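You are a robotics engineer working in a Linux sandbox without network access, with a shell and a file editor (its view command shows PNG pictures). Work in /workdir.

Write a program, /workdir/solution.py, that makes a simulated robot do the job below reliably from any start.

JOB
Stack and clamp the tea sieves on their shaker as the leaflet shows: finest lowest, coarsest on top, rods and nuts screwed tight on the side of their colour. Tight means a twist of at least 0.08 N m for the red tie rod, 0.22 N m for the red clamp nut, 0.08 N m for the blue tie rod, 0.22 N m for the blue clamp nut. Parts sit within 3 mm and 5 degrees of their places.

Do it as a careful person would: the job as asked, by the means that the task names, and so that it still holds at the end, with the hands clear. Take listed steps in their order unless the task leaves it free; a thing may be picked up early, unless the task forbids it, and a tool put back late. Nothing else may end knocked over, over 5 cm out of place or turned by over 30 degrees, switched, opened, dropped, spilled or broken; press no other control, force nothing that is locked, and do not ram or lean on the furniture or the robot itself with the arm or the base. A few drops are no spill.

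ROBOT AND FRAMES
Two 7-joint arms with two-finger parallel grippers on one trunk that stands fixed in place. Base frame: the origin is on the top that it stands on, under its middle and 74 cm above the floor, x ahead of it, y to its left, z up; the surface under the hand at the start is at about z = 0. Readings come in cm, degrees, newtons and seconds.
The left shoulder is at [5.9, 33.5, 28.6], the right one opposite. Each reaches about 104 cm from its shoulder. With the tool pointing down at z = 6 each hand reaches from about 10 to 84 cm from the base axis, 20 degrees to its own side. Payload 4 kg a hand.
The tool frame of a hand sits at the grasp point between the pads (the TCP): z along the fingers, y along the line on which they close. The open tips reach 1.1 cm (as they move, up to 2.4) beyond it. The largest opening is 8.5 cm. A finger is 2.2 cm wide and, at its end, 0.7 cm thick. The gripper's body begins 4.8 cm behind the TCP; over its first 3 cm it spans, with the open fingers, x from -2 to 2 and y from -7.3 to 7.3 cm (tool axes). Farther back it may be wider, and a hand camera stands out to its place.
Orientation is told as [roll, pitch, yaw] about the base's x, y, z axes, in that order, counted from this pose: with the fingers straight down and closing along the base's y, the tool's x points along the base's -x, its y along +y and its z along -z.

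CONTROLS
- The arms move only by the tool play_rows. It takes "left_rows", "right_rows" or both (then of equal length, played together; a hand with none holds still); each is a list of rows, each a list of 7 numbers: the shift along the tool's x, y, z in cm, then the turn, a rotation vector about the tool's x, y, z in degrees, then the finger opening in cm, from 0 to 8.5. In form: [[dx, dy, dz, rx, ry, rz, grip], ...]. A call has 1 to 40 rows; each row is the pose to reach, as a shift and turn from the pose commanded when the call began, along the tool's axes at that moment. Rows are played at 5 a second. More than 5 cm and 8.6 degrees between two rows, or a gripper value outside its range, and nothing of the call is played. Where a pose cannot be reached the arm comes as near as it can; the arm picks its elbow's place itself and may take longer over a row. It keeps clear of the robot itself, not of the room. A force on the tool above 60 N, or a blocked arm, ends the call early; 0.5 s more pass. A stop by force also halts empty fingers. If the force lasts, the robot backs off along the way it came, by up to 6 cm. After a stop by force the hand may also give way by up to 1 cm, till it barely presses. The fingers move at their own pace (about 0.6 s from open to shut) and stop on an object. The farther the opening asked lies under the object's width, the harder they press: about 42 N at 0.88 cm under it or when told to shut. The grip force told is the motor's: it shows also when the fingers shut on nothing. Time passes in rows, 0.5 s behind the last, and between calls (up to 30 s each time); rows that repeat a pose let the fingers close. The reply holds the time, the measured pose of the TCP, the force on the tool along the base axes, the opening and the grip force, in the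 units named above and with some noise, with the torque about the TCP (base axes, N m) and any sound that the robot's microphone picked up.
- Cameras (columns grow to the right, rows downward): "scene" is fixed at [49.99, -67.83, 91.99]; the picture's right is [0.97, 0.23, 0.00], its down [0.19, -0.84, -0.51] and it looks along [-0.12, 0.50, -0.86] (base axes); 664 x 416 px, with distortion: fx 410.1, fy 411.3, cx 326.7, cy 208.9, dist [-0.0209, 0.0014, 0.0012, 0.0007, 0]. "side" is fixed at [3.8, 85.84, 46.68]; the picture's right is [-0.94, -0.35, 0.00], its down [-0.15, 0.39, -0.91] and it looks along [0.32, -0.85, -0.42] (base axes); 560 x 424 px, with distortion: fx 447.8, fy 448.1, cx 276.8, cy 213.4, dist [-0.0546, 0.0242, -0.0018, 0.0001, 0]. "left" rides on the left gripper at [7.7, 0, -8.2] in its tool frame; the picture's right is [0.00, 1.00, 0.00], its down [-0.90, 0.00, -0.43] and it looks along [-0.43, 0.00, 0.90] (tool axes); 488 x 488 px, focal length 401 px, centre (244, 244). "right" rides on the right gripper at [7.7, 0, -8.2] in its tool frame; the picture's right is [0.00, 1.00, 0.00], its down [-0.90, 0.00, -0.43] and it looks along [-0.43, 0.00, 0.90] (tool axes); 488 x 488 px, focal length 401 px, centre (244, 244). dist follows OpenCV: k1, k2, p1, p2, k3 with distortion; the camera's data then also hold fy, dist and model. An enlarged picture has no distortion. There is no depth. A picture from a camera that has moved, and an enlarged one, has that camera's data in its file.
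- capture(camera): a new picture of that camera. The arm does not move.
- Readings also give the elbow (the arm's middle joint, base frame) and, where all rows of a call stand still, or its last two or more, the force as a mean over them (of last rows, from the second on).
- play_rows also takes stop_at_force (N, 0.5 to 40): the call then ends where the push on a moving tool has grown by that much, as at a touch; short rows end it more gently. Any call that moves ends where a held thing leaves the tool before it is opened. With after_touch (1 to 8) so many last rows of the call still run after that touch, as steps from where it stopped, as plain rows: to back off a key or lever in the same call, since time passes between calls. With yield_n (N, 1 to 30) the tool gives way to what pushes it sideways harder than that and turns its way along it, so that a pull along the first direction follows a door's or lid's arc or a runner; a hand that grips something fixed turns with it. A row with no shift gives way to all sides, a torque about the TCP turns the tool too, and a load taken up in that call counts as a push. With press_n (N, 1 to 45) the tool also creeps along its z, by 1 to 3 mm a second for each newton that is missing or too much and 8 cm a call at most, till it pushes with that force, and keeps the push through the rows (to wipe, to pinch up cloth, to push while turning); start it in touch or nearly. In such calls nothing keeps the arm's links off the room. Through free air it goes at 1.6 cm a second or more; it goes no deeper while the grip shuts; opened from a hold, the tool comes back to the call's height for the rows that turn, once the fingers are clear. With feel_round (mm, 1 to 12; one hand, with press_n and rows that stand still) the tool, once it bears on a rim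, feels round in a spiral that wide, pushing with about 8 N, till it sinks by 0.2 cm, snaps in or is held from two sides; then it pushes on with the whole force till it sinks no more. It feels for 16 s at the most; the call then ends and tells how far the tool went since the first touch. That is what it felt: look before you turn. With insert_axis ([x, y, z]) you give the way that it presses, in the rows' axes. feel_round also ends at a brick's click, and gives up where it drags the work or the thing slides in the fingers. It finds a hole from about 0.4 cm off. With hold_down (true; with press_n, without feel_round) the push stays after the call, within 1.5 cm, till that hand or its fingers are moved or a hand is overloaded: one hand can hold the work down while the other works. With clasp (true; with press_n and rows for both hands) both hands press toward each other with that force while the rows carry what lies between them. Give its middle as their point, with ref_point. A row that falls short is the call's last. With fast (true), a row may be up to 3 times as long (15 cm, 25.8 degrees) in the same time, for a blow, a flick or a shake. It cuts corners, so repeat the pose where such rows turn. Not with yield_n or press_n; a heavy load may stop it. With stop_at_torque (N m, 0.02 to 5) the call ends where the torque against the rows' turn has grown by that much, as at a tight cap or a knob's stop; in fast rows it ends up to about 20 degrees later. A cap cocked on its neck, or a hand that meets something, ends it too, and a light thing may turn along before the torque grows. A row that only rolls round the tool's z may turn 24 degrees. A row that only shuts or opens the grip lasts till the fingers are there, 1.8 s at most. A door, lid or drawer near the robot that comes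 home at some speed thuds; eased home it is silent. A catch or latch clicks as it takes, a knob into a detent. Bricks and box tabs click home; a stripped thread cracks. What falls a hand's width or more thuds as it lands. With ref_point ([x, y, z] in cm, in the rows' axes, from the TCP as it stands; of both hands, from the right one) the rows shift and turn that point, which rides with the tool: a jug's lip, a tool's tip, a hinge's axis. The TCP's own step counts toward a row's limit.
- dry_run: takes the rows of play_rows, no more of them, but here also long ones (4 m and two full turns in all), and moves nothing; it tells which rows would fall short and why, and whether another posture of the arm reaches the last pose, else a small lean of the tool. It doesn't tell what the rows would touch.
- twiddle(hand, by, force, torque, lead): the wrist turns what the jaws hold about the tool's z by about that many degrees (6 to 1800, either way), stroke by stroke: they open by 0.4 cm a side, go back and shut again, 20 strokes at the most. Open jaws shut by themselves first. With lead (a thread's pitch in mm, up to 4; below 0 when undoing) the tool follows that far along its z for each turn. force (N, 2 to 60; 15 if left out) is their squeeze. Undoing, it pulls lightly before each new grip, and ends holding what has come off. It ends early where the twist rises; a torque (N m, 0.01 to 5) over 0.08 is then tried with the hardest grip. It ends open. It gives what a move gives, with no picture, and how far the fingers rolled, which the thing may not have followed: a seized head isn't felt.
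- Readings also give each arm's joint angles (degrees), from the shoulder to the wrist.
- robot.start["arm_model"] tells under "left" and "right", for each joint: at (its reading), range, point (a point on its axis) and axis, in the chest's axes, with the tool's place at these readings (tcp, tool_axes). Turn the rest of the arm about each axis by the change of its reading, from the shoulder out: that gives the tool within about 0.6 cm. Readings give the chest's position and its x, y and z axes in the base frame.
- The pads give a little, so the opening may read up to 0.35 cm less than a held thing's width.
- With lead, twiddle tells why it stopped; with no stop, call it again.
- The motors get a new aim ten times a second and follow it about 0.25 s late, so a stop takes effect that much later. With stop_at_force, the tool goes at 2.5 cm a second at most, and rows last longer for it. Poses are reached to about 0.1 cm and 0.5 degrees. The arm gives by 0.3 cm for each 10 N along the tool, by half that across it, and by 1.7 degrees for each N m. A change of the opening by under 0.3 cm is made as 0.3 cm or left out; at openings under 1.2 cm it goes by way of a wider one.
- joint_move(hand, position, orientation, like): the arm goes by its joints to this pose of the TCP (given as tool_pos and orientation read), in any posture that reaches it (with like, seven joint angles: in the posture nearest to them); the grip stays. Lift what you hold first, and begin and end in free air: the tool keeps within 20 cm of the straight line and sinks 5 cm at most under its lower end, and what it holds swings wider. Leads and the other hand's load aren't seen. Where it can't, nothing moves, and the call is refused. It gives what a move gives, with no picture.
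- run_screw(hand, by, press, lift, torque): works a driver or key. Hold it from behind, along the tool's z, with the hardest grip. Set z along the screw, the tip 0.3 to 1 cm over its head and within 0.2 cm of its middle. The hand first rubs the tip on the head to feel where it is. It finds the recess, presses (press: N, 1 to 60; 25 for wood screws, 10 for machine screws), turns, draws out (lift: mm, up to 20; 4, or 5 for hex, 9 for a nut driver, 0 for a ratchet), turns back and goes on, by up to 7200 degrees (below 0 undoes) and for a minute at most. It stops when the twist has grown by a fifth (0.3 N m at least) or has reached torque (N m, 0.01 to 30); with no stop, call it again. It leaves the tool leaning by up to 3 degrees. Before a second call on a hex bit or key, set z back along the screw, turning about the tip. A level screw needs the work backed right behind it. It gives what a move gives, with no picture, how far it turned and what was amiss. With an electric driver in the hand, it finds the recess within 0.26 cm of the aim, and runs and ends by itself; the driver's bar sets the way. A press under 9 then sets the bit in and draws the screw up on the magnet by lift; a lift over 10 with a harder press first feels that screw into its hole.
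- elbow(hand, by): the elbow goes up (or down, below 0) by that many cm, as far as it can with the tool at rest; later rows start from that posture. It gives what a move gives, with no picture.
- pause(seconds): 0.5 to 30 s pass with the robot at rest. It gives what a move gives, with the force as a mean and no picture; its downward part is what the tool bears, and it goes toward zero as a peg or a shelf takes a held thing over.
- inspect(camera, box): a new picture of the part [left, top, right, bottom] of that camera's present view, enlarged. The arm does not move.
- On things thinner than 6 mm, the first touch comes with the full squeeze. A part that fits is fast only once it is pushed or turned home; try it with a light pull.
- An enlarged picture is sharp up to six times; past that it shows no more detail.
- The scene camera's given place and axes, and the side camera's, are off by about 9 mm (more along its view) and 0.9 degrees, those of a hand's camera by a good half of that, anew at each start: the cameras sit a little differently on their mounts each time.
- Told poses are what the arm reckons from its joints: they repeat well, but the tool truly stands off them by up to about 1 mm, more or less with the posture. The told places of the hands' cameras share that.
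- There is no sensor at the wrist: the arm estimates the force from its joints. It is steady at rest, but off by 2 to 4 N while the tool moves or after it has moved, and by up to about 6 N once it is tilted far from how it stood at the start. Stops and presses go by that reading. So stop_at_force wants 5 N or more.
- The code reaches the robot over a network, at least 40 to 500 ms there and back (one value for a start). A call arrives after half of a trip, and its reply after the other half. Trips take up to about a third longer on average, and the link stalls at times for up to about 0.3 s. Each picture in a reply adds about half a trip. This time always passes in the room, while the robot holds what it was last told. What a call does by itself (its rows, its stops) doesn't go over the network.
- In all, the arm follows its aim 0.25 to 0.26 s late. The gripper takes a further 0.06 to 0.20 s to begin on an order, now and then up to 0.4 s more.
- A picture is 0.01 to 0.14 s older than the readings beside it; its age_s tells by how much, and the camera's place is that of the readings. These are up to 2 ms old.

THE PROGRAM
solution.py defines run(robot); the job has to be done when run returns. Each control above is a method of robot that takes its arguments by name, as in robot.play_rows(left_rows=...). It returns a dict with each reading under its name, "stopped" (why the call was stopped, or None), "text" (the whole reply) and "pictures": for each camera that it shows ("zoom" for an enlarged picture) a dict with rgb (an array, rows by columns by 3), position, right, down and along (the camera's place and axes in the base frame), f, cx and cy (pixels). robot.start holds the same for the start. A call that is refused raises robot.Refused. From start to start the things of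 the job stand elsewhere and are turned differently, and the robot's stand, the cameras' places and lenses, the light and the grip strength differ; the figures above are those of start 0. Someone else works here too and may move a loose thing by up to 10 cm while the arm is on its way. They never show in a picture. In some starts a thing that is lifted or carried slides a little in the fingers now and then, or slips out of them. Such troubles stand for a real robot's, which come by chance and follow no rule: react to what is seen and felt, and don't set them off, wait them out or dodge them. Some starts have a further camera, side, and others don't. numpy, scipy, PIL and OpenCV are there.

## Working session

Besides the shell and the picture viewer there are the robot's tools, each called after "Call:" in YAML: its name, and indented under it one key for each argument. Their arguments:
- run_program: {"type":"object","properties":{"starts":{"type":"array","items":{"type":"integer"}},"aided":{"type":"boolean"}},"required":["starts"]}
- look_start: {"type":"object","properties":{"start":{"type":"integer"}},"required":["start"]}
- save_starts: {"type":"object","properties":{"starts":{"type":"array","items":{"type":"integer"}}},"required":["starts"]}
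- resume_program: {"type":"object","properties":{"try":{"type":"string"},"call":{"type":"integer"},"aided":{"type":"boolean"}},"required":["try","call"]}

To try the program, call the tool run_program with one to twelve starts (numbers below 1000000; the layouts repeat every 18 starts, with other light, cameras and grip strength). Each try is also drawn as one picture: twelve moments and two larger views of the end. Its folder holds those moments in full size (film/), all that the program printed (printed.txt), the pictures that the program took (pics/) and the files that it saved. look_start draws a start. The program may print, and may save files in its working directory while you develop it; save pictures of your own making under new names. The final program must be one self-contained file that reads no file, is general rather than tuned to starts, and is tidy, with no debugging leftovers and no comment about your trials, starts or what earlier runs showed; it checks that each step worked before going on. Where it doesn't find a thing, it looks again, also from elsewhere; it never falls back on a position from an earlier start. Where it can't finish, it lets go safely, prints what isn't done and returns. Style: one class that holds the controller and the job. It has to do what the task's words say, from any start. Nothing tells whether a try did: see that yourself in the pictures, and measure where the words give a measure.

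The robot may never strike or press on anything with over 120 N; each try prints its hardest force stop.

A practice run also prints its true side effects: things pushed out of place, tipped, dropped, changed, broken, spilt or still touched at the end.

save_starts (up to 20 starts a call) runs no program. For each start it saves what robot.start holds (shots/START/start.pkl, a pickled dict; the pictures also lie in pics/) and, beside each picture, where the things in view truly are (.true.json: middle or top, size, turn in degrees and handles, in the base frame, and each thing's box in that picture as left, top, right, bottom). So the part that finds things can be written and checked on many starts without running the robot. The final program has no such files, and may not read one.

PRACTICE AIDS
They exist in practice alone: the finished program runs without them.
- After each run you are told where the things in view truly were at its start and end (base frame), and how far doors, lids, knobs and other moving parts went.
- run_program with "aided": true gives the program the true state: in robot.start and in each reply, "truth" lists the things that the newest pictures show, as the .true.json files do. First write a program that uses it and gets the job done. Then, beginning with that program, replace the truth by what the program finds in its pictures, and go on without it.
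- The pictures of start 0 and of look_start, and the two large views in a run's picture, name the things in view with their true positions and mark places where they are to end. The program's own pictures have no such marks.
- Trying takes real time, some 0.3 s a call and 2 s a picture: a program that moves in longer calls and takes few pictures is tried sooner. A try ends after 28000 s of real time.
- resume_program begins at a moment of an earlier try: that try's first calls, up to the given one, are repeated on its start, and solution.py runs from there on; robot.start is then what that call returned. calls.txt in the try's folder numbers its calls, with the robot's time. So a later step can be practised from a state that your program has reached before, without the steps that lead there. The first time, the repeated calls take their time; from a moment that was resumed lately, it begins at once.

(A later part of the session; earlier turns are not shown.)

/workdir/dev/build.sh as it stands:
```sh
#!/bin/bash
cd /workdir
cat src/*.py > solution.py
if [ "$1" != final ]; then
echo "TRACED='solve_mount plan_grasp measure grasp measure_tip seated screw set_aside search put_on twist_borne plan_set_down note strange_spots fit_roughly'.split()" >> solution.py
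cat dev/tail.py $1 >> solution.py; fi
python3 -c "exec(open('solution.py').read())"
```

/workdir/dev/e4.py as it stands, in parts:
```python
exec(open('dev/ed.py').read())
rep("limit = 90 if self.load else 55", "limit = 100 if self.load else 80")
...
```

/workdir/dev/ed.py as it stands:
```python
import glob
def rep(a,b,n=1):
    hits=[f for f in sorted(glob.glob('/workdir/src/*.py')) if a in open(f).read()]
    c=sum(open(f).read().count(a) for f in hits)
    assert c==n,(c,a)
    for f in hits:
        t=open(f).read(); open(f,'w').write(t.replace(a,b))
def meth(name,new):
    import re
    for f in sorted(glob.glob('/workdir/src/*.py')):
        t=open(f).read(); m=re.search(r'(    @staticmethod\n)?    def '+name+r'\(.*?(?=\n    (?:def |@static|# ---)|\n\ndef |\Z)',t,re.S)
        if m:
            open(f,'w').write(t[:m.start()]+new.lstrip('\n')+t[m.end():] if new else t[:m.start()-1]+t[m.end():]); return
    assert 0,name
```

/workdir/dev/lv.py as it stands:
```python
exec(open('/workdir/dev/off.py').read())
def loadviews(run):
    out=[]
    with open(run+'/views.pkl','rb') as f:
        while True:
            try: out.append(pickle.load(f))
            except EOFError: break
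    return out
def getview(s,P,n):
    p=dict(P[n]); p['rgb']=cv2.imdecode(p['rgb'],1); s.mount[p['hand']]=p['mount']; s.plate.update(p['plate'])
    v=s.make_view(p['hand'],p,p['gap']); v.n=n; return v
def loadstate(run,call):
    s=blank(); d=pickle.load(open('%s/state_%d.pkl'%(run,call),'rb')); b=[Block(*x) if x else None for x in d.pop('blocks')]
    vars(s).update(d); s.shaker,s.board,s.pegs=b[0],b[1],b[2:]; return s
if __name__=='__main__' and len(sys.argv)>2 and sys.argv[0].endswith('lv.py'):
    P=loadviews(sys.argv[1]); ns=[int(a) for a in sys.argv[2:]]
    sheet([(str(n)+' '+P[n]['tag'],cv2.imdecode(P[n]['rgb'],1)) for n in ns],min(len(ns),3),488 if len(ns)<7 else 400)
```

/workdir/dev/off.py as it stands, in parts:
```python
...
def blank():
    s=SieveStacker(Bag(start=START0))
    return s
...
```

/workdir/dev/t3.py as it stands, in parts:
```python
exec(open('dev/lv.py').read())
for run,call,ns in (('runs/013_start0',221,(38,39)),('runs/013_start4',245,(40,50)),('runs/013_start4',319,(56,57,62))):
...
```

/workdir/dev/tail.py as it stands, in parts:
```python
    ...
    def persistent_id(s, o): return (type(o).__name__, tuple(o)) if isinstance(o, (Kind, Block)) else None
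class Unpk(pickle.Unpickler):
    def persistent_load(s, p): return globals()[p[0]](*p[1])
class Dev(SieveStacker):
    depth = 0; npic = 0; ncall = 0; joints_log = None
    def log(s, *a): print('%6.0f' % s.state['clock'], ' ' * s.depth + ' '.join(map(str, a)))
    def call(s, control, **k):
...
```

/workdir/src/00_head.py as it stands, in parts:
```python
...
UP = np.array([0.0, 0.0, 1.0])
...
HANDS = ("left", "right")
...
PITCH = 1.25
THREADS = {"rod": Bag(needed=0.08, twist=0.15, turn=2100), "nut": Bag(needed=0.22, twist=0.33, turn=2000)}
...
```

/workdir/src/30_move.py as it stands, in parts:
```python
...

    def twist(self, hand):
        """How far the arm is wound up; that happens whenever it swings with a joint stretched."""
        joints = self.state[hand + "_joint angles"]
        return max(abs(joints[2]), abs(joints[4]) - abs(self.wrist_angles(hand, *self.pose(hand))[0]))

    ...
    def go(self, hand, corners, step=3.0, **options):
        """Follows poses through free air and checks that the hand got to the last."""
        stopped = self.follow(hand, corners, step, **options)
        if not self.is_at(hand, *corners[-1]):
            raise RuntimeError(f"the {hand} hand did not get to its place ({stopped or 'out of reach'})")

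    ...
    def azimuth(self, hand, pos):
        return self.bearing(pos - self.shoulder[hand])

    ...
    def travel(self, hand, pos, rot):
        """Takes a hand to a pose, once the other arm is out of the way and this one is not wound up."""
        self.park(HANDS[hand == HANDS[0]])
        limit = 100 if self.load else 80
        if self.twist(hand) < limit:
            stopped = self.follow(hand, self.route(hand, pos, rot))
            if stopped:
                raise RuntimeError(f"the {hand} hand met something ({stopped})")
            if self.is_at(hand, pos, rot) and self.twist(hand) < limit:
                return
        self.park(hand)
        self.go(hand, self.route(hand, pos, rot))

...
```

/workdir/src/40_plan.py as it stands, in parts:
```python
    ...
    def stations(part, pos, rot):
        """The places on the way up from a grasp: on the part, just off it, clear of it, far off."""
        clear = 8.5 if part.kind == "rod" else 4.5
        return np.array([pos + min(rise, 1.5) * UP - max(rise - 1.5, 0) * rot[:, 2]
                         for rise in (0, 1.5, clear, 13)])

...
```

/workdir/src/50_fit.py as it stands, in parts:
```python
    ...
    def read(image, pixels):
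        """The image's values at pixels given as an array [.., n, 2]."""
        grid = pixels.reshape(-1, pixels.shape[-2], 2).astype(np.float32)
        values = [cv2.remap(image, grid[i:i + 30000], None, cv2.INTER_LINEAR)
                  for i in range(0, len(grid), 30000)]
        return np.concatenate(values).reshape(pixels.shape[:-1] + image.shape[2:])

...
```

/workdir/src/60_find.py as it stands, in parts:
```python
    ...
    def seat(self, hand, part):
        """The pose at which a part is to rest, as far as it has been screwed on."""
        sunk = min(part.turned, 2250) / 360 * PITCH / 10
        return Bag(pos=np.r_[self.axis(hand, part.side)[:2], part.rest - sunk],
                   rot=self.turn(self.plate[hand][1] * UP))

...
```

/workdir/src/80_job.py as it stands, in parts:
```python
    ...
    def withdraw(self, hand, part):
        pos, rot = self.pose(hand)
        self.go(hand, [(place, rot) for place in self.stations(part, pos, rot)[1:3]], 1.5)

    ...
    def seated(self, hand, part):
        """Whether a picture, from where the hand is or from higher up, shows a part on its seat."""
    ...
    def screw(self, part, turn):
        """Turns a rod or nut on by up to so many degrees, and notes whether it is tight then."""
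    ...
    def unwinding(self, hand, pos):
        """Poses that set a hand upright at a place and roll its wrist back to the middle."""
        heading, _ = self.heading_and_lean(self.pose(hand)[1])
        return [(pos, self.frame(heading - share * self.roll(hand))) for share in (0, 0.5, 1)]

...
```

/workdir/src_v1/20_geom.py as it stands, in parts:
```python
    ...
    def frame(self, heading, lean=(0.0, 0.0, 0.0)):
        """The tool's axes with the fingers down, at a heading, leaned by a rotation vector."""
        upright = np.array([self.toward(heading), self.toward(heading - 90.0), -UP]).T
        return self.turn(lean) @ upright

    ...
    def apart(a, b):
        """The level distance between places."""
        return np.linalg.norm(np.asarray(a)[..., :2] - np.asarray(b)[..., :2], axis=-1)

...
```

Call:
run_program:
  starts: [6]

```text
start 6: the program ran to its end; ended at 533 s after 147 calls; force stops 0; side effects: none; picture: runs/019_start6/film.png
truly, at the start (base frame, cm): steel receiver pan middle [16.0, -22.4, 1.3], turned -159.0 degrees; purple test sieve middle [29.5, -4.7, 1.3], turned 86.0 degrees; blue test sieve middle [49.0, -6.3, 1.3], turned -176.0 degrees; green test sieve middle [53.5, 19.5, 1.3], turned 117.0 degrees; yellow test sieve middle [33.3, 9.4, 1.3], turned 96.0 degrees; orange test sieve middle [17.0, -10.6, 1.3], turned -27.0 degrees; red test sieve middle [14.7, 18.8, 1.3], turned 53.0 degrees; sieve lid middle [57.5, 6.7, 1.4], turned 163.0 degrees; clamp bar middle [51.4, -33.2, 0.6], turned 101.0 degrees; rubber buffer middle [40.5, -44.0, 0.6], turned 58.0 degrees; brass washer middle [23.9, -43.9, 2.0], turned -87.0 degrees; rubber buffer middle [8.7, -42.9, 0.6], turned 53.0 degrees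; brass washer middle [24.2, -49.9, 2.0], turned -87.0 degrees; red tie rod middle [31.6, -55.5, 10.1], turned -87.0 degrees; blue tie rod middle [31.9, -61.4, 10.1], turned -87.0 degrees; red clamp nut middle [40.7, -49.0, 0.8], turned -79.0 degrees
truly, at the end (base frame, cm): steel receiver pan middle [16.0, -22.4, 1.3], turned -159.0 degrees; purple test sieve middle [29.5, -4.7, 1.3], turned 86.0 degrees; blue test sieve middle [49.0, -6.3, 1.3], turned -176.0 degrees; green test sieve middle [53.5, 19.5, 1.3], turned 117.0 degrees; yellow test sieve middle [33.3, 9.4, 1.3], turned 96.0 degrees; orange test sieve middle [17.0, -10.6, 1.3], turned -27.0 degrees; red test sieve middle [14.7, 18.8, 1.3], turned 53.0 degrees; sieve lid middle [57.5, 6.7, 1.4], turned 163.0 degrees; clamp bar middle [51.4, -33.2, 0.6], turned 101.0 degrees; rubber buffer middle [40.5, -44.0, 0.6], turned 58.0 degrees; brass washer middle [23.9, -43.9, 2.0], turned -87.0 degrees; rubber buffer middle [8.7, -42.9, 0.6], turned 53.0 degrees; brass washer middle [24.2, -49.9, 2.0], turned -87.0 degrees; red tie rod middle [34.5, -18.0, 14.2], turned -13.0 degrees; blue tie rod middle [31.9, -61.4, 10.1], turned -87.0 degrees; red clamp nut middle [40.7, -49.0, 0.8], turned -79.0 degrees
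```

```bash
cd /workdir && python3 - <<'E'
t=open('dev/lv.py').read()
a=t.index("def loadstate"); b=t.index("if __name__")
t=t[:a]+'''class Unpk(pickle.Unpickler):
    def persistent_load(s, p): return globals()[p[0]](*p[1])
def loadstate(run,call):
    s=blank(); vars(s).update(Unpk(open('%s/state_%d.pkl'%(run,call),'rb')).load()); return s
'''+t[b:]
open('dev/lv.py','w').write(t)
E
sed -n '/=====/,$p' runs/019_start6/log.txt | grep -v '^  File\|^    [a-z~]' | cut -c1-330
```

```text
   144 ===== red tie rod call 67
   144 plan_grasp red tie rod -> <hand=right heading=315.00 pitch=0 rot=h-45 t0.3 cost=0.15 gap=2.21>
   174 stock [20] red_tie_rod:[ 31.4 -55.4   0.9]0.82
   178 measure view#21 rod <[ 31.43 -55.43   0.88] lean[0.  0.2]> (1.00) 0.80 -> <[ 31.46 -55.46   0.98] lean[0.  0.2] sh0.81>
   178 plan_grasp red tie rod -> <hand=right heading=315.00 pitch=0 rot=h-45 t0.2 cost=0.14 gap=2.12>
   183 measure view#22 rod <[ 31.46 -55.46   0.98] lean[0.  0.2]> (1.00) 0.50 -> <[ 31.45 -55.45   0.97] lean[0.1 0.2] sh0.86>
   195 grasp red tie rod <hand=right heading=315.00 pitch=0 rot=h-45 t0.2 cost=0.14 gap=2.12> -> True
   201 held view#23 True [-0.   -0.03 14.45] [-0.4  0.1] sh0.84 gap 1.59 bias [-0.1  -0.02 -0.19]
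   208 held view#24 True [-0.01 -0.02 14.49] [-0.5  0.1] sh0.86 gap 1.59 bias [-0.12 -0.02 -0.13]
   213 line_up [-0.    0.    0.96] -> [ 0.01 -0.03  0.04] tilt 0.8 moves 2
   216 * 97 play_rows right [ 34.36 -18.05  20.1 ] F [-0.6, 0.2, -1.7] gap 1.59 q7 -4.1 stopped in row 10 (right hand): ASKED; the co 
   216 lower (5.8, 6) -0.19 off [-0.06  0.09] gap 1.59
   220 put_on -> True
   222 measure view#25 rod <[ 34.41 -18.04   5.8 ] lean[0. 0.]> (5.80) 0.60 -> <[ 34.43 -18.05   5.78] lean[-0.2  0.1] sh0.85>
   222 seated right red tie rod -> True
   289 * 104 twiddle right [ 34.45 -18.    19.78] F [-0.5, -0.2, 0.3] gap 2.51 q7 -158.4  {'fingers rolled': 880.0, 'strokes': 6}
   356 * 106 twiddle right [ 34.41 -18.01  19.42] F [-0.5, -0.9, -0.3] gap 2.51 q7 -160.0  {'fingers rolled': 880.0, 'strokes': 6}
   401 * 108 twiddle right [ 34.39 -18.02  19.46] F [-1.4, -1.7, 0.4] gap 2.51 q7 -3.2 the twist at the wrist rose to the torque asked for {'fingers rolled': 405.0, 'strokes': 5}
   411 * 112 play_rows right [ 34.39 -18.01  19.31] F [1.7, 1.4, 1.7] gap 1.59 q7 -18.1 stopped in row 14 (right hand): the torque grew by the amount asked; the commanded pose is now the measured one 
   412 twist_borne right red tie rod -> 0.07
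   424 * 114 twiddle right [ 34.38 -18.01  19.29] F [-1.3, -1.5, -0.2] gap 2.51 q7 -20.7 the twist at the wrist rose to the torque asked for {'fingers rolled': 2.0, 'strokes': 2}
   432 * 118 play_rows right [ 34.34 -18.03  19.35] F [-1.1, 0.5, -2.1] gap 1.59 q7 -11.0 stopped in row 7 (right hand): the torque grew by the amount asked; the commanded pose is now the measured one 
   433 twist_borne right red tie rod -> 0.07
   445 * 120 twiddle right [ 34.34 -18.02  19.32] F [1.3, -0.5, 2.3] gap 2.51 q7 -19.5 the twist at the wrist rose to the torque asked for {'fingers rolled': 1.0, 'strokes': 2}
   460 twist_borne right red tie rod -> 0.05
   473 * 126 twiddle right [ 34.32 -17.98  19.29] F [1.6, -1.7, 0.9] gap 2.51 q7 -52.1 the twist at the wrist rose to the torque asked for {'fingers rolled': 16.0, 'strokes': 2}
   482 * 130 play_rows right [ 34.41 -18.02  19.33] F [-0.3, -0.5, -0.2] gap 1.59 q7 -12.5 stopped in row 7 (right hand): the torque grew by the amount asked; the commanded pose is now the measured one 
   483 twist_borne right red tie rod -> 0.06
   495 * 132 twiddle right [ 34.39 -17.99  19.29] F [1.2, -1.3, -0.3] gap 2.51 q7 -21.5 the twist at the wrist rose to the torque asked for {'fingers rolled': 2.0, 'strokes': 2}
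   502 * 136 play_rows right [ 34.34 -18.06  19.34] F [-0.3, 0.1, 1.1] gap 1.59 q7 -7.5 stopped in row 3 (right hand): the torque grew by the amount asked; the commanded pose is now the measured one 
   503 twist_borne right red tie rod -> 0.03
   515 * 138 twiddle right [ 34.36 -18.02  19.34] F [-1.5, -0.6, -1.1] gap 2.51 q7 -21.0 the twist at the wrist rose to the torque asked for {'fingers rolled': 1.0, 'strokes': 2}
   524 * 142 play_rows right [ 34.39 -18.01  19.34] F [0.7, -0.3, 0.5] gap 1.59 q7 -13.5 stopped in row 8 (right hand): the torque grew by the amount asked; the commanded pose is now the measured one 
   525 twist_borne right red tie rod -> 0.13
   529 measure view#26 rod <[ 34.41 -18.04   5.04] lean[0. 0.]> (5.04) 0.60 -> <[ 34.41 -18.04   5.02] lean[-0.1  0.1] sh0.82>
   529 seated right red tie rod -> True
   529 screw red tie rod 2700.00 -> None
Traceback (most recent call last):
LookupError: enough
Stopped: enough
Not done: blue tie rod, receiver pan, purple sieve, blue sieve, green sieve, yellow sieve, orange sieve, red sieve, lid, clamp bar, buffer of the red rod, buffer of the blue rod, washer of the red rod, washer of the blue rod, nut of the red rod, nut of the blue rod
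   533 end; calls 147 pictures 27
```

```bash
cd /workdir && cat runs/01[34]*/log.txt | grep twiddle | sed -E "s/.* q7 [-0-9.]+ //; s/\{.*//; s/[0-9]+\.[0-9]+/X/g" | sort | uniq -c; grep twiddle runs/014_start{6,12,5}/log.txt | sed -E "s/runs.014_//; s/.log.txt: *[0-9]+ \* [0-9]+ twiddle//; s/F \[.*\] gap [0-9.]+//" | cut -c1-250 | sed "s/the twist at the wrist//; s/'fingers rolled'//" | awk 'NR<14 || (NR>18 && NR<24) || NR>36'
```

```text
     89  
      2 it turns too hard, or the strokes slip, at about X N m 
     71 the twist at the wrist rose to the torque asked for 
start6 right [ 34.42 -18.    19.79]  q7 -165.9  {: 870.0, 'strokes': 6}
start6 right [ 34.41 -18.02  19.43]  q7 -160.8  {: 880.0, 'strokes': 6}
start6 right [ 34.44 -17.97  19.4 ]  q7 -165.3  rose to the torque asked for {: 480.0, 'strokes': 5}
start6 right [ 34.56 -18.02  19.26]  q7 -79.0  rose to the torque asked for {: 225.0, 'strokes': 4}
start6 right [ 34.4  -17.78  19.  ]  q7 -160.3  {: 545.0, 'strokes': 4}
start12 right [34.4  -7.96 19.8 ]  q7 -147.5  {: 870.0, 'strokes': 6}
start12 right [34.38 -7.99 19.55]  q7 -157.0  {: 880.0, 'strokes': 6}
start12 right [34.47 -7.94 19.32]  q7 -35.7  rose to the torque asked for {: 425.0, 'strokes': 6}
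start12 right [34.65 -7.94 19.63]  q7 -175.2  {: 770.0, 'strokes': 5}
start12 right [34.43 -8.06 19.2 ]  q7 -124.1  {: 90.0, 'strokes': 2}
start5 left [29.44  7.01 19.9 ]  q7 175.5  {: 950.0, 'strokes': 6}
start5 left [29.42  7.02 19.7 ]  q7 175.5  {: 900.0, 'strokes': 6}
start5 left [29.44  6.97 19.44]  q7 105.9  rose to the torque asked for {: 311.0, 'strokes': 4}
start5 left [29.37  7.01 25.08]  q7 141.7  {: 870.0, 'strokes': 6}
start5 left [29.42  7.13 24.99]  q7 175.1  {: 940.0, 'strokes': 6}
start5 left [29.37  7.02 24.76]  q7 113.1  {: 90.0, 'strokes': 2}
start5 right [29.63 -6.91 25.03]  q7 -151.8  {: 870.0, 'strokes': 6}
start5 right [29.52 -6.89 24.78]  q7 -160.4  {: 880.0, 'strokes': 6}
```

```bash
cd /workdir && grep -n "TWIST\|THREAD" src_v1/*.py | head; sed -n '/def screw/,/def unwinding/p' src_v1/80_job.py;  grep twiddle runs/014_start{1,3,11}/log.txt | sed -E "s/runs.014_//; s/.log.txt: *[0-9]+ \* [0-9]+ twiddle//; s/F \[.*\] gap [0-9.]+//" | cut -c1-250 | sed "s/the twist at the wrist//; s/'fingers rolled'//" | grep -v "'strokes': 6}$"
```

```text
src_v1/00_head.py:103:THREADS = {"rod": Bag(twist=0.18, turn=2100), "nut": Bag(twist=0.36, turn=2000)}
src_v1/10_init.py:21:                          seen=None, placed=False, turned=0.0, tight=kind not in THREADS,
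src_v1/80_job.py:215:        size, thread = KINDS[part.kind], THREADS[part.kind]
src_v1/80_job.py:303:                self.screw(part, THREADS["rod"].turn + 900)
src_v1/80_job.py:307:                self.screw(part, THREADS["nut"].turn - 100)
    def screw(self, part, turn):
        """Turns a rod or nut on by up to so many degrees; it is tight once it resists at once."""
        hand = min(HANDS, key=lambda hand: abs(self.apart(part.seen.pos, self.shoulder[hand]) - 36))
        size, thread = KINDS[part.kind], THREADS[part.kind]
        rot = self.frame(self.azimuth(hand, part.seen.pos))

        def grip_place():
            sunk = min(part.turned, thread.turn + 300) / 360 * PITCH / 10
            return self.seat(hand, part).pos + (size.tcp - sunk) * UP

        self.grip[hand] = size.opening
        self.travel(hand, self.stations(part, grip_place(), rot)[2], rot)
        self.go(hand, [(grip_place(), rot)], 0.5, stop_at_force=12)
        end, part.tight, resisted = part.turned + turn, False, False
        for _ in range(12):
            reply = self.call("twiddle", hand=hand, by=float(np.clip(end - part.turned, 90, 1800)),
                              force=40 if resisted else 15, torque=thread.twist, lead=PITCH)
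            part.turned += reply["fingers rolled"]
            resists = "torque asked" in (reply["stopped"] or "")
            part.tight, resisted = resists and resisted and reply["fingers rolled"] < 25, resists
            if part.tight or (part.turned > end - 10 and not resists):
                break
            self.go(hand, self.unwinding(hand, grip_place()))
        self.set_grip(hand, size.opening)
        self.withdraw(hand, part)
        return hand

    def unwinding(self, hand, pos):
start1 left [34.56 21.94 19.39]  q7 122.4 it turns too hard, or the strokes slip, at about 0.17 N m {: 460.0, 'strokes': 5}
start1 left [34.48 21.94 19.55]  q7 -45.3 it turns too hard, or the strokes slip, at about 0.17 N m {: 600.0, 'strokes': 8}
start1 left [34.55 22.13 19.28]  q7 51.5  {: 90.0, 'strokes': 2}
start3 left [34.47  2.02 19.37]  q7 108.5  rose to the torque asked for {: 322.0, 'strokes': 4}
start3 left [34.51  2.11 19.32]  q7 28.6  rose to the torque asked for {: 2.0, 'strokes': 2}
start3 right [ 34.39 -12.01  19.39]  q7 -8.5  rose to the torque asked for {: 405.0, 'strokes': 5}
start3 right [ 34.46 -11.95  19.35]  q7 -9.7  rose to the torque asked for {: 2.0, 'strokes': 2}
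start3 left [34.56  2.04 24.73]  q7 106.5  {: 90.0, 'strokes': 2}
start3 right [ 34.47 -11.93  24.77]  q7 -150.5  {: 150.0, 'strokes': 2}
start3 left [34.52  2.04 24.69]  q7 101.4  {: 130.0, 'strokes': 2}
start3 right [ 34.48 -11.97  24.71]  q7 -126.0  {: 130.0, 'strokes': 2}
start3 left [34.52  2.07 24.64]  q7 94.7  {: 130.0, 'strokes': 2}
start3 right [ 34.46 -11.94  24.65]  q7 -125.7  {: 130.0, 'strokes': 2}
start3 left [34.52  2.06 24.63]  q7 87.6  rose to the torque asked for {: 100.0, 'strokes': 3}
start3 left [34.55  2.04 24.62]  q7 26.5  rose to the torque asked for {: 11.0, 'strokes': 2}
start3 right [ 34.43 -11.99  24.63]  q7 -13.1  rose to the torque asked for {: 42.0, 'strokes': 2}
start3 right [ 34.52 -11.92  24.64]  q7 -15.5  rose to the torque asked for {: 11.0, 'strokes': 2}
start3 left [34.47  2.11 24.59]  q7 -21.2  rose to the torque asked for {: 2.0, 'strokes': 2}
start3 left [34.56  2.04 24.58]  q7 2.9  rose to the torque asked for {: 2.0, 'strokes': 2}
start3 right [ 34.51 -11.98  24.64]  q7 -11.6  rose to the torque asked for {: 9.0, 'strokes': 2}
start3 right [ 34.49 -11.98  24.63]  q7 -13.6  rose to the torque asked for {: 2.0, 'strokes': 2}
start11 right [34.37 -8.09 19.38]  q7 -1.6  rose to the torque asked for {: 379.0, 'strokes': 5}
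start11 right [34.44 -8.04 19.37]  q7 -8.6  rose to the torque asked for {: 2.0, 'strokes': 2}
start11 right [ 34.41 -22.06  19.37]  q7 1.2  rose to the torque asked for {: 404.0, 'strokes': 5}
start11 right [ 34.39 -22.06  19.34]  q7 -5.6  rose to the torque asked for {: 2.0, 'strokes': 2}
start11 right [34.44 -8.06 24.67]  q7 -149.7  {: 150.0, 'strokes': 2}
start11 right [ 34.44 -22.05  24.64]  q7 -41.5  {: 160.0, 'strokes': 3}
start11 right [34.44 -8.17 24.77]  q7 -129.7  {: 130.0, 'strokes': 2}
start11 right [ 34.43 -22.14  24.7 ]  q7 -129.0  {: 130.0, 'strokes': 2}
start11 right [34.43 -8.14 24.59]  q7 -129.0  {: 130.0, 'strokes': 2}
start11 right [ 34.46 -22.04  24.6 ]  q7 -128.9  {: 130.0, 'strokes': 2}
start11 right [34.43 -8.08 24.6 ]  q7 -128.4  {: 130.0, 'strokes': 2}
start11 right [ 34.45 -22.09  24.58]  q7 -90.5  rose to the torque asked for {: 77.0, 'strokes': 3}
start11 right [ 34.44 -22.05  24.63]  q7 -9.0  rose to the torque asked for {: 2.0, 'strokes': 2}
start11 right [34.48 -8.09 24.56]  q7 -38.6  rose to the torque asked for {: 23.0, 'strokes': 2}
start11 right [34.48 -8.05 24.55]  q7 -6.8  rose to the torque asked for {: 2.0, 'strokes': 2}
start11 right [ 34.5  -22.02  24.63]  q7 -8.2  rose to the torque asked for {: 2.0, 'strokes': 2}
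start11 right [ 34.39 -22.07  24.58]  q7 -2.8  rose to the torque asked for {: 1.0, 'strokes': 2}
```

```bash
cd /workdir && cat > dev/e5.py <<'E'
exec(open('dev/ed.py').read())
meth('twist_borne','')
meth('screw','''    def screw(self, part, turn):
        """Turns a rod or nut on by up to so many degrees; it is tight once it bears the twist twice.

        Where the fingers slip on it, less twist is asked, but always well over what is needed.
        """
        hand = min(HANDS, key=lambda hand: abs(self.apart(part.seen.pos, self.shoulder[hand]) - 36))
        size, thread = part.size, THREADS[part.kind]
        pos, rot = self.seat(hand, part).pos + size.tcp * UP, self.frame(self.azimuth(hand, part.seen.pos))
        self.grip[hand] = size.opening
        self.travel(hand, self.stations(part, pos, rot)[2], rot)
        self.go(hand, [(pos, rot)], 0.5, stop_at_force=12)
        end, part.tight, bore = part.turned + turn, False, False
        for _ in range(10):
            reply = self.call("twiddle", hand=hand, by=float(np.clip(end - part.turned, 90, 1800)),
                              force=15, torque=part.twist, lead=PITCH)
            part.turned += reply["fingers rolled"]
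            self.go(hand, self.unwinding(hand, self.seat(hand, part).pos + size.tcp * UP))
            bears = "torque asked" in (reply["stopped"] or "")
            part.tight, bore = bears and bore and reply["fingers rolled"] < 30, bears
            if part.tight:
                break
            if (reply["stopped"] and not bears) or part.turned > thread.turn + 600:
                part.twist = max(0.88 * part.twist, 1.25 * thread.needed)
            elif not bears and part.turned > end - 10:
                break
        self.withdraw(hand, part)
        part.tight = part.tight and self.seated(hand, part)
''')
rep('''seen=None, placed=False, turned=0.0, tight=kind not in THREADS,
''','''seen=None, placed=False, turned=0.0, tight=kind not in THREADS,
                          twist=THREADS[kind].twist if kind in THREADS else None,
''')
rep("def twist(self, hand):","def winding(self, hand):")
rep("self.twist(hand)","self.winding(hand)",3)
E
python3 dev/e5.py && dev/build.sh
```

```text
(no output)
```

Call:
run_program:
  starts: [1,2,7,8,10,12,15,16,17]

```text
start 1: the program ran to its end; ended at 2199 s after 867 calls; force stops 0; side effects: none; picture: runs/020_start1/film.png
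truly, at the start (base frame, cm): steel receiver pan middle [49.0, 28.8, 1.3], turned -122.0 degrees; purple test sieve middle [30.5, 32.9, 1.3], turned -14.0 degrees; blue test sieve middle [14.9, 13.8, 1.3], turned -16.0 degrees; green test sieve middle [41.7, 62.9, 1.3], turned 127.0 degrees; yellow test sieve middle [22.2, 46.6, 1.3], turned 18.0 degrees; orange test sieve middle [49.0, 7.5, 1.3], turned 139.0 degrees; red test sieve middle [9.0, 62.0, 1.3], turned -150.0 degrees; sieve lid middle [47.0, 49.8, 1.4], turned -142.0 degrees; clamp bar middle [47.5, -14.2, 0.6], turned 66.0 degrees; rubber buffer middle [35.5, -29.0, 0.6], turned 74.0 degrees; brass washer middle [25.2, -5.6, 2.0], turned -88.0 degrees; rubber buffer middle [15.2, -8.0, 0.6], turned 4.0 degrees; brass washer middle [25.3, -11.6, 2.0], turned -88.0 degrees; red tie rod middle [32.5, -17.4, 10.1], turned -88.0 degrees; blue tie rod middle [32.7, -23.4, 10.1], turned -88.0 degrees; red clamp nut middle [35.3, -1.6, 1.4], turned -23.0 degrees
truly, at the end (base frame, cm): steel receiver pan middle [34.5, 14.9, 6.2], turned 44.0 degrees; purple test sieve middle [34.5, 15.0, 8.1], turned -17.0 degrees; blue test sieve middle [34.4, 15.0, 10.0], turned -65.0 degrees; green test sieve middle [34.4, 15.0, 11.9], turned 124.0 degrees; yellow test sieve middle [34.4, 14.9, 13.8], turned 15.0 degrees; orange test sieve middle [34.4, 14.9, 15.7], turned -44.0 degrees; red test sieve middle [34.4, 15.0, 17.6], turned 162.0 degrees; sieve lid middle [34.4, 14.9, 19.6], turned 167.0 degrees; clamp bar middle [34.5, 15.0, 19.8], turned -91.0 degrees; rubber buffer middle [34.5, 8.0, 21.0], turned -159.0 degrees; brass washer middle [34.4, 8.0, 21.8], turned -74.0 degrees; brass washer middle [34.4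, 22.1, 21.8], turned -76.0 degrees; red tie rod middle [34.5, 22.0, 14.2], turned -85.0 degrees; blue tie rod middle [34.5, 8.0, 14.2], turned -47.0 degrees; red clamp nut middle [34.5, 22.0, 22.8], turned -104.0 degrees; blue clamp nut middle [34.5, 8.0, 22.8], turned 96.0 degrees

start 2: the program ran to its end; ended at 1979 s after 723 calls; force stops 0; side effects: none; picture: runs/020_start2/film.png
truly, at the start (base frame, cm): steel receiver pan middle [38.8, 23.0, 1.3], turned -106.0 degrees; purple test sieve middle [44.0, 46.9, 1.3], turned -100.0 degrees; blue test sieve middle [21.2, 33.8, 1.3], turned -177.0 degrees; green test sieve middle [20.4, 21.7, 1.3], turned 178.0 degrees; yellow test sieve middle [17.6, 6.0, 1.3], turned -74.0 degrees; orange test sieve middle [50.0, 13.7, 1.3], turned 15.0 degrees; red test sieve middle [35.6, 34.4, 1.3], turned -12.0 degrees; sieve lid middle [53.8, 33.5, 1.4], turned -140.0 degrees; clamp bar middle [50.7, -13.0, 0.6], turned -75.0 degrees; rubber buffer middle [8.5, -25.0, 0.6], turned -37.0 degrees; brass washer middle [28.9, -14.7, 2.0], turned -93.0 degrees; rubber buffer middle [43.2, -15.3, 0.6], turned -33.0 degrees; brass washer middle [28.5, -20.7, 2.0], turned -93.0 degrees; red tie rod middle [35.2, -27.1, 10.1], turned -93.0 degrees; blue tie rod middle [34.8, -33.1, 10.1], turned -93.0 degrees; red clamp nut middle [50.3, 4.3, 0.8], turned -127.0 degrees
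truly, at the end (base frame, cm): steel receiver pan middle [34.5, 5.0, 6.2], turned -27.0 degrees; purple test sieve middle [34.5, 5.0, 8.1], turned -84.0 degrees; blue test sieve middle [34.5, 5.0, 10.0], turned -145.0 degrees; green test sieve middle [34.5, 5.0, 11.9], turned 139.0 degrees; yellow test sieve middle [34.5, 5.0, 13.8], turned -113.0 degrees; orange test sieve middle [34.5, 4.9, 15.7], turned -168.0 degrees; red test sieve middle [34.5, 5.0, 17.6], turned 22.0 degrees; sieve lid middle [34.5, 5.0, 19.6], turned -172.0 degrees; clamp bar middle [34.4, 5.0, 19.8], turned -90.0 degrees; brass washer middle [34.4, -2.0, 21.8], turned -87.0 degrees; rubber buffer middle [34.4, -2.0, 21.0], turned -5.0 degrees; brass washer middle [34.5, 12.1, 21.8], turned -73.0 degrees; red tie rod middle [34.5, 12.0, 14.2], turned -79.0 degrees; blue tie rod middle [34.5, -2.0, 14.2], turned -48.0 degrees; red clamp nut middle [34.5, 12.0, 22.8], turned -135.0 degrees; blue clamp nut middle [34.5, -2.0, 22.8], turned 15.0 degrees

start 7: the program ran to its end; ended at 1852 s after 757 calls; force stops 0; side effects: none; picture: runs/020_start7/film.png
truly, at the start (base frame, cm): steel receiver pan middle [50.1, 23.6, 1.3], turned 68.0 degrees; purple test sieve middle [17.1, 32.4, 1.3], turned -5.0 degrees; blue test sieve middle [18.7, 17.3, 1.3], turned 82.0 degrees; green test sieve middle [47.8, 74.5, 1.3], turned -137.0 degrees; yellow test sieve middle [22.9, 53.5, 1.3], turned -74.0 degrees; orange test sieve middle [38.1, 46.9, 1.3], turned 179.0 degrees; red test sieve middle [10.2, 66.4, 1.3], turned -73.0 degrees; sieve lid middle [56.4, 53.6, 1.4], turned -51.0 degrees; clamp bar middle [54.1, -3.4, 0.6], turned -4.0 degrees; rubber buffer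 middle [12.0, 8.2, 0.6], turned 160.0 degrees; brass washer middle [26.7, 6.2, 2.0], turned -88.0 degrees; rubber buffer middle [41.7, 8.2, 0.6], turned -178.0 degrees; brass washer middle [27.0, 0.2, 2.0], turned -88.0 degrees; red tie rod middle [34.2, -5.5, 10.1], turned -88.0 degrees; blue tie rod middle [34.5, -11.5, 10.1], turned -88.0 degrees; red clamp nut middle [49.5, -15.8, 0.8], turned -133.0 degrees
truly, at the end (base frame, cm): steel receiver pan middle [34.6, 25.0, 6.3], turned 179.0 degrees; purple test sieve middle [34.6, 25.0, 8.1], turned -77.0 degrees; blue test sieve middle [34.5, 25.0, 10.0], turned 93.0 degrees; green test sieve middle [34.5, 25.0, 11.9], turned 90.0 degrees; yellow test sieve middle [34.5, 25.0, 13.8], turned -140.0 degrees; orange test sieve middle [34.6, 25.0, 15.7], turned 118.0 degrees; red test sieve middle [34.5, 25.0, 17.6], turned 173.0 degrees; sieve lid middle [34.5, 25.0, 19.6], turned -165.0 degrees; clamp bar middle [34.6, 24.9, 19.9], turned 90.0 degrees; rubber buffer middle [34.5, 32.0, 21.1], turned -118.0 degrees; brass washer middle [34.5, 32.0, 21.9], turned -33.0 degrees; rubber buffer middle [34.5, 17.9, 21.1], turned 171.0 degrees; brass washer middle [34.5, 18.0, 21.9], turned -65.0 degrees; red tie rod middle [34.5, 32.0, 14.2], turned -33.0 degrees; blue tie rod middle [34.5, 18.0, 14.2], turned -63.0 degrees; red clamp nut middle [34.5, 32.0, 22.9], turned 175.0 degrees

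start 8: the program ran to its end; ended at 2160 s after 770 calls; force stops 0; side effects: none; picture: runs/020_start8/film.png
truly, at the start (base frame, cm): steel receiver pan middle [44.7, 5.3, 1.3], turned -119.0 degrees; purple test sieve middle [16.9, 14.0, 1.3], turned 119.0 degrees; blue test sieve middle [12.7, -2.1, 1.3], turned -23.0 degrees; green test sieve middle [29.0, 14.5, 1.3], turned 76.0 degrees; yellow test sieve middle [32.2, -1.0, 1.3], turned 7.0 degrees; red test sieve middle [3.5, 19.0, 1.3], turned 75.0 degrees; sieve lid middle [44.6, 20.3, 1.4], turned 6.0 degrees; clamp bar middle [14.2, -55.8, 0.6], turned 12.0 degrees; rubber buffer middle [27.2, -64.3, 0.6], turned -62.0 degrees; brass washer middle [30.7, -36.3, 2.0], turned -85.0 degrees; rubber buffer middle [9.0, -43.3, 0.6], turned -76.0 degrees; brass washer middle [31.2, -42.3, 2.0], turned -85.0 degrees; red tie rod middle [38.6, -47.7, 10.1], turned -85.0 degrees; blue tie rod middle [39.1, -53.7, 10.1], turned -85.0 degrees; red clamp nut middle [7.3, -10.7, 0.8], turned -170.0 degrees; blue clamp nut middle [46.5, -14.2, 0.8], turned 114.0 degrees
truly, at the end (base frame, cm): steel receiver pan middle [29.5, -20.1, 6.2], turned 146.0 degrees; purple test sieve middle [29.4, -20.0, 8.1], turned 71.0 degrees; blue test sieve middle [29.4, -20.0, 10.0], turned -2.0 degrees; green test sieve middle [29.4, -20.0, 11.9], turned 78.0 degrees; yellow test sieve middle [29.4, -20.0, 13.8], turned -14.0 degrees; orange test sieve middle [29.4, -20.0, 15.7], turned -117.0 degrees; red test sieve middle [29.5, -20.1, 17.6], turned -36.0 degrees; sieve lid middle [29.5, -20.0, 19.6], turned 8.0 degrees; clamp bar middle [29.5, -20.0, 19.8], turned 90.0 degrees; rubber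 buffer middle [29.4, -27.0, 21.0], turned 10.0 degrees; brass washer middle [29.4, -27.0, 21.8], turned -34.0 degrees; rubber buffer middle [29.5, -12.9, 21.0], turned 67.0 degrees; brass washer middle [29.4, -13.0, 21.8], turned -4.0 degrees; red tie rod middle [29.5, -13.0, 14.2], turned 5.0 degrees; blue tie rod middle [29.5, -27.0, 14.2], turned -34.0 degrees; red clamp nut middle [29.5, -13.0, 22.8], turned 112.0 degrees

start 10: the program ran to its end; ended at 2046 s after 772 calls; force stops 0; side effects: none; picture: runs/020_start10/film.png
truly, at the start (base frame, cm): steel receiver pan middle [39.5, 32.0, 1.3], turned -79.0 degrees; purple test sieve middle [36.7, 46.0, 1.3], turned -81.0 degrees; blue test sieve middle [18.5, 31.0, 1.3], turned 5.0 degrees; green test sieve middle [40.6, 59.3, 1.3], turned -55.0 degrees; yellow test sieve middle [23.8, 44.4, 1.3], turned -50.0 degrees; orange test sieve middle [14.3, 19.4, 1.3], turned -27.0 degrees; red test sieve middle [13.2, 56.6, 1.3], turned 165.0 degrees; sieve lid middle [56.7, 48.3, 1.4], turned 8.0 degrees; clamp bar middle [20.4, -28.5, 0.6], turned -177.0 degrees; rubber buffer middle [26.3, -2.4, 1.6], turned 34.0 degrees; brass washer middle [17.2, -2.0, 2.0], turned -85.0 degrees; rubber buffer middle [46.8, -0.6, 0.6], turned -156.0 degrees; brass washer middle [17.7, -8.0, 2.0], turned -85.0 degrees; red tie rod middle [25.3, -13.3, 10.1], turned -85.0 degrees; blue tie rod middle [25.8, -19.3, 10.1], turned -85.0 degrees; red clamp nut middle [13.6, 9.9, 0.8], turned -66.0 degrees
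truly, at the end (base frame, cm): steel receiver pan middle [34.5, 15.0, 6.2], turned -58.0 degrees; purple test sieve middle [34.5, 15.1, 8.1], turned -141.0 degrees; blue test sieve middle [34.5, 15.0, 10.0], turned 2.0 degrees; green test sieve middle [34.5, 15.0, 11.9], turned -124.0 degrees; yellow test sieve middle [34.5, 15.0, 13.8], turned -118.0 degrees; orange test sieve middle [34.5, 15.0, 15.7], turned -76.0 degrees; red test sieve middle [34.5, 15.1, 17.6], turned 66.0 degrees; sieve lid middle [34.5, 15.0, 19.6], turned -88.0 degrees; clamp bar middle [34.6, 15.0, 19.8], turned 90.0 degrees; rubber buffer middle [34.5, 8.0, 21.0], turned 25.0 degrees; brass washer middle [34.5, 22.1, 21.8], turned -27.0 degrees; rubber buffer middle [34.5, 22.0, 21.0], turned -68.0 degrees; brass washer middle [34.5, 8.1, 21.8], turned -48.0 degrees; red tie rod middle [34.5, 22.0, 14.2], turned 57.0 degrees; blue tie rod middle [34.5, 8.0, 14.2], turned -61.0 degrees; red clamp nut middle [34.5, 22.0, 22.8], turned 154.0 degrees

start 12: the program ran to its end; ended at 2198 s after 775 calls; force stops 0; side effects: none; picture: runs/020_start12/film.png
truly, at the start (base frame, cm): steel receiver pan middle [18.9, -11.8, 1.3], turned 29.0 degrees; purple test sieve middle [39.8, 18.4, 1.3], turned 0.0 degrees; blue test sieve middle [16.8, 2.0, 1.3], turned 96.0 degrees; green test sieve middle [44.6, 32.3, 1.3], turned 72.0 degrees; yellow test sieve middle [13.3, 16.5, 1.3], turned 60.0 degrees; orange test sieve middle [27.7, 14.5, 1.3], turned 28.0 degrees; red test sieve middle [23.2, 34.1, 1.3], turned 123.0 degrees; sieve lid middle [59.7, 15.4, 1.4], turned -42.0 degrees; clamp bar middle [46.7, -36.1, 0.6], turned 92.0 degrees; rubber buffer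 middle [47.3, -13.2, 0.6], turned 58.0 degrees; brass washer middle [25.9, -36.0, 2.0], turned -85.0 degrees; rubber buffer middle [49.1, -22.7, 0.6], turned 119.0 degrees; brass washer middle [26.4, -42.0, 2.0], turned -85.0 degrees; red tie rod middle [33.9, -47.4, 10.1], turned -85.0 degrees; blue tie rod middle [34.4, -53.4, 10.1], turned -85.0 degrees; red clamp nut middle [12.5, -22.9, 0.8], turned -106.0 degrees
truly, at the end (base frame, cm): steel receiver pan middle [34.5, -15.0, 6.2], turned 49.0 degrees; purple test sieve middle [34.4, -15.0, 8.1], turned -7.0 degrees; blue test sieve middle [34.4, -15.0, 10.0], turned 67.0 degrees; green test sieve middle [34.4, -15.0, 11.9], turned 38.0 degrees; yellow test sieve middle [34.4, -15.0, 13.8], turned 13.0 degrees; orange test sieve middle [34.4, -15.0, 15.7], turned 13.0 degrees; red test sieve middle [34.4, -15.0, 17.6], turned 54.0 degrees; sieve lid middle [34.4, -15.0, 19.6], turned 176.0 degrees; clamp bar middle [34.5, -14.9, 19.8], turned -90.0 degrees; rubber buffer middle [34.5, -7.9, 21.0], turned -25.0 degrees; brass washer middle [34.4, -22.0, 21.8], turned -57.0 degrees; rubber buffer middle [34.4, -21.9, 21.0], turned 10.0 degrees; brass washer middle [34.5, -7.9, 21.8], turned -14.0 degrees; red tie rod middle [34.5, -8.0, 14.2], turned 5.0 degrees; blue tie rod middle [34.5, -22.0, 14.2], turned -34.0 degrees; red clamp nut middle [34.5, -8.0, 22.8], turned 75.0 degrees

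start 15: the program ran to its end; ended at 2030 s after 763 calls; force stops 0; side effects: none; picture: runs/020_start15/film.png
truly, at the start (base frame, cm): steel receiver pan middle [46.8, 8.6, 1.3], turned -87.0 degrees; purple test sieve middle [31.8, 14.4, 1.3], turned -62.0 degrees; blue test sieve middle [12.9, -4.7, 1.3], turned 95.0 degrees; green test sieve middle [35.7, 27.1, 1.3], turned 147.0 degrees; yellow test sieve middle [11.3, 15.9, 1.3], turned -131.0 degrees; orange test sieve middle [32.8, 3.0, 1.3], turned -48.0 degrees; red test sieve middle [20.5, 29.3, 1.3], turned -170.0 degrees; sieve lid middle [57.3, 22.6, 1.4], turned 97.0 degrees; clamp bar middle [45.0, -42.0, 0.6], turned -87.0 degrees; rubber buffer middle [39.7, -48.0, 0.6], turned 24.0 degrees; brass washer middle [22.4, -36.8, 2.0], turned -83.0 degrees; rubber buffer middle [52.9, -50.2, 0.6], turned 174.0 degrees; brass washer middle [23.1, -42.8, 2.0], turned -83.0 degrees; red tie rod middle [30.8, -47.9, 10.1], turned -83.0 degrees; blue tie rod middle [31.5, -53.8, 10.1], turned -83.0 degrees; red clamp nut middle [38.6, -36.8, 0.8], turned -17.0 degrees
truly, at the end (base frame, cm): steel receiver pan middle [34.4, -15.0, 6.2], turned -92.0 degrees; purple test sieve middle [34.4, -15.0, 8.1], turned -60.0 degrees; blue test sieve middle [34.4, -14.9, 10.0], turned 135.0 degrees; green test sieve middle [34.3, -14.9, 11.9], turned 123.0 degrees; yellow test sieve middle [34.3, -14.9, 13.8], turned -179.0 degrees; orange test sieve middle [34.4, -15.0, 15.7], turned -44.0 degrees; red test sieve middle [34.5, -15.0, 17.6], turned 139.0 degrees; sieve lid middle [34.5, -15.0, 19.6], turned 74.0 degrees; clamp bar middle [34.5, -15.0, 19.8], turned 90.0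 degrees; rubber buffer middle [34.4, -22.0, 21.0], turned 94.0 degrees; brass washer middle [34.4, -8.0, 21.8], turned -26.0 degrees; rubber buffer middle [34.5, -7.9, 21.0], turned -64.0 degrees; brass washer middle [34.4, -22.0, 21.8], turned -42.0 degrees; red tie rod middle [34.5, -8.0, 14.2], turned 7.0 degrees; blue tie rod middle [34.5, -22.0, 14.2], turned -32.0 degrees; red clamp nut middle [34.5, -8.0, 22.8], turned -98.0 degrees

start 16: the program ran to its end; ended at 1877 s after 716 calls; force stops 0; side effects: none; picture: runs/020_start16/film.png
truly, at the start (base frame, cm): steel receiver pan middle [51.6, -4.9, 1.3], turned 3.0 degrees; purple test sieve middle [60.8, 41.1, 1.3], turned 164.0 degrees; blue test sieve middle [35.1, 24.6, 1.3], turned 171.0 degrees; green test sieve middle [30.2, 50.0, 1.3], turned 77.0 degrees; yellow test sieve middle [19.4, 35.2, 1.3], turned -26.0 degrees; orange test sieve middle [46.5, 23.4, 1.3], turned 140.0 degrees; red test sieve middle [19.0, 53.3, 1.3], turned 16.0 degrees; sieve lid middle [44.0, 38.3, 1.4], turned -72.0 degrees; clamp bar middle [44.3, -40.2, 0.6], turned 1.0 degrees; rubber buffer middle [41.4, -20.9, 0.6], turned 124.0 degrees; brass washer middle [26.2, -11.3, 2.0], turned -90.0 degrees; rubber buffer middle [40.7, -12.7, 0.6], turned -175.0 degrees; brass washer middle [26.2, -17.3, 2.0], turned -90.0 degrees; red tie rod middle [33.1, -23.3, 10.1], turned -90.0 degrees; blue tie rod middle [33.1, -29.3, 10.1], turned -90.0 degrees; red clamp nut middle [49.0, 7.0, 0.8], turned 80.0 degrees
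truly, at the end (base frame, cm): steel receiver pan middle [34.5, 5.0, 6.3], turned -108.0 degrees; purple test sieve middle [34.4, 4.9, 8.1], turned -12.0 degrees; blue test sieve middle [34.5, 5.0, 10.0], turned 156.0 degrees; green test sieve middle [34.5, 5.0, 11.9], turned 9.0 degrees; yellow test sieve middle [34.5, 5.0, 13.8], turned -104.0 degrees; orange test sieve middle [34.5, 5.0, 15.7], turned 170.0 degrees; red test sieve middle [34.5, 5.0, 17.6], turned -70.0 degrees; sieve lid middle [34.5, 5.0, 19.6], turned -114.0 degrees; clamp bar middle [34.5, 5.1, 19.9], turned 90.0 degrees; rubber buffer middle [34.5, -2.0, 21.1], turned 153.0 degrees; brass washer middle [34.5, 12.1, 21.9], turned -58.0 degrees; rubber buffer middle [34.5, 12.1, 21.1], turned -143.0 degrees; brass washer middle [34.5, -2.0, 21.9], turned -82.0 degrees; red tie rod middle [34.5, 12.0, 14.2], turned -74.0 degrees; blue tie rod middle [34.5, -2.0, 14.2], turned -53.0 degrees; red clamp nut middle [34.5, 12.0, 22.9], turned 47.0 degrees

start 17: the program ran to its end; ended at 1658 s after 705 calls; force stops 0; side effects: none; picture: runs/020_start17/film.png
truly, at the start (base frame, cm): steel receiver pan middle [48.6, -2.7, 1.3], turned 154.0 degrees; purple test sieve middle [34.0, 15.4, 1.3], turned -48.0 degrees; blue test sieve middle [14.6, -7.1, 1.3], turned 155.0 degrees; green test sieve middle [30.5, 28.0, 1.3], turned -69.0 degrees; yellow test sieve middle [22.2, 14.2, 1.3], turned -15.0 degrees; orange test sieve middle [35.8, 3.0, 1.3], turned -45.0 degrees; red test sieve middle [4.8, 20.3, 1.3], turned -51.0 degrees; sieve lid middle [47.9, 22.3, 1.4], turned -42.0 degrees; clamp bar middle [49.7, -19.3, 0.6], turned -114.0 degrees; rubber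 buffer middle [19.6, -29.4, 0.6], turned 18.0 degrees; brass washer middle [39.4, -37.7, 2.0], turned -104.0 degrees; rubber buffer middle [53.0, -37.2, 0.6], turned -22.0 degrees; brass washer middle [37.9, -43.5, 2.0], turned -104.0 degrees; red tie rod middle [43.3, -51.0, 10.1], turned -104.0 degrees; blue tie rod middle [41.9, -56.8, 10.1], turned -104.0 degrees; red clamp nut middle [27.6, -42.5, 0.8], turned -156.0 degrees
truly, at the end (base frame, cm): steel receiver pan middle [34.5, -15.0, 6.3], turned 43.0 degrees; purple test sieve middle [34.5, -15.0, 8.1], turned -45.0 degrees; blue test sieve middle [34.5, -15.0, 10.0], turned -156.0 degrees; green test sieve middle [34.5, -15.1, 11.9], turned -93.0 degrees; yellow test sieve middle [34.4, -15.1, 13.8], turned -53.0 degrees; orange test sieve middle [34.5, -15.0, 15.7], turned -34.0 degrees; red test sieve middle [34.5, -15.0, 17.6], turned 126.0 degrees; sieve lid middle [34.5, -15.0, 19.6], turned -57.0 degrees; clamp bar middle [34.6, -14.9, 19.9], turned -90.0 degrees; rubber buffer middle [34.5, -22.0, 21.1], turned 49.0 degrees; brass washer middle [34.5, -22.0, 21.9], turned -80.0 degrees; rubber buffer middle [34.5, -7.9, 21.1], turned -147.0 degrees; brass washer middle [34.5, -8.0, 21.9], turned -86.0 degrees; red tie rod middle [34.5, -8.0, 14.2], turned 7.0 degrees; blue tie rod middle [34.5, -22.0, 14.2], turned -51.0 degrees; red clamp nut middle [34.5, -8.0, 22.9], turned 173.0 degrees
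```

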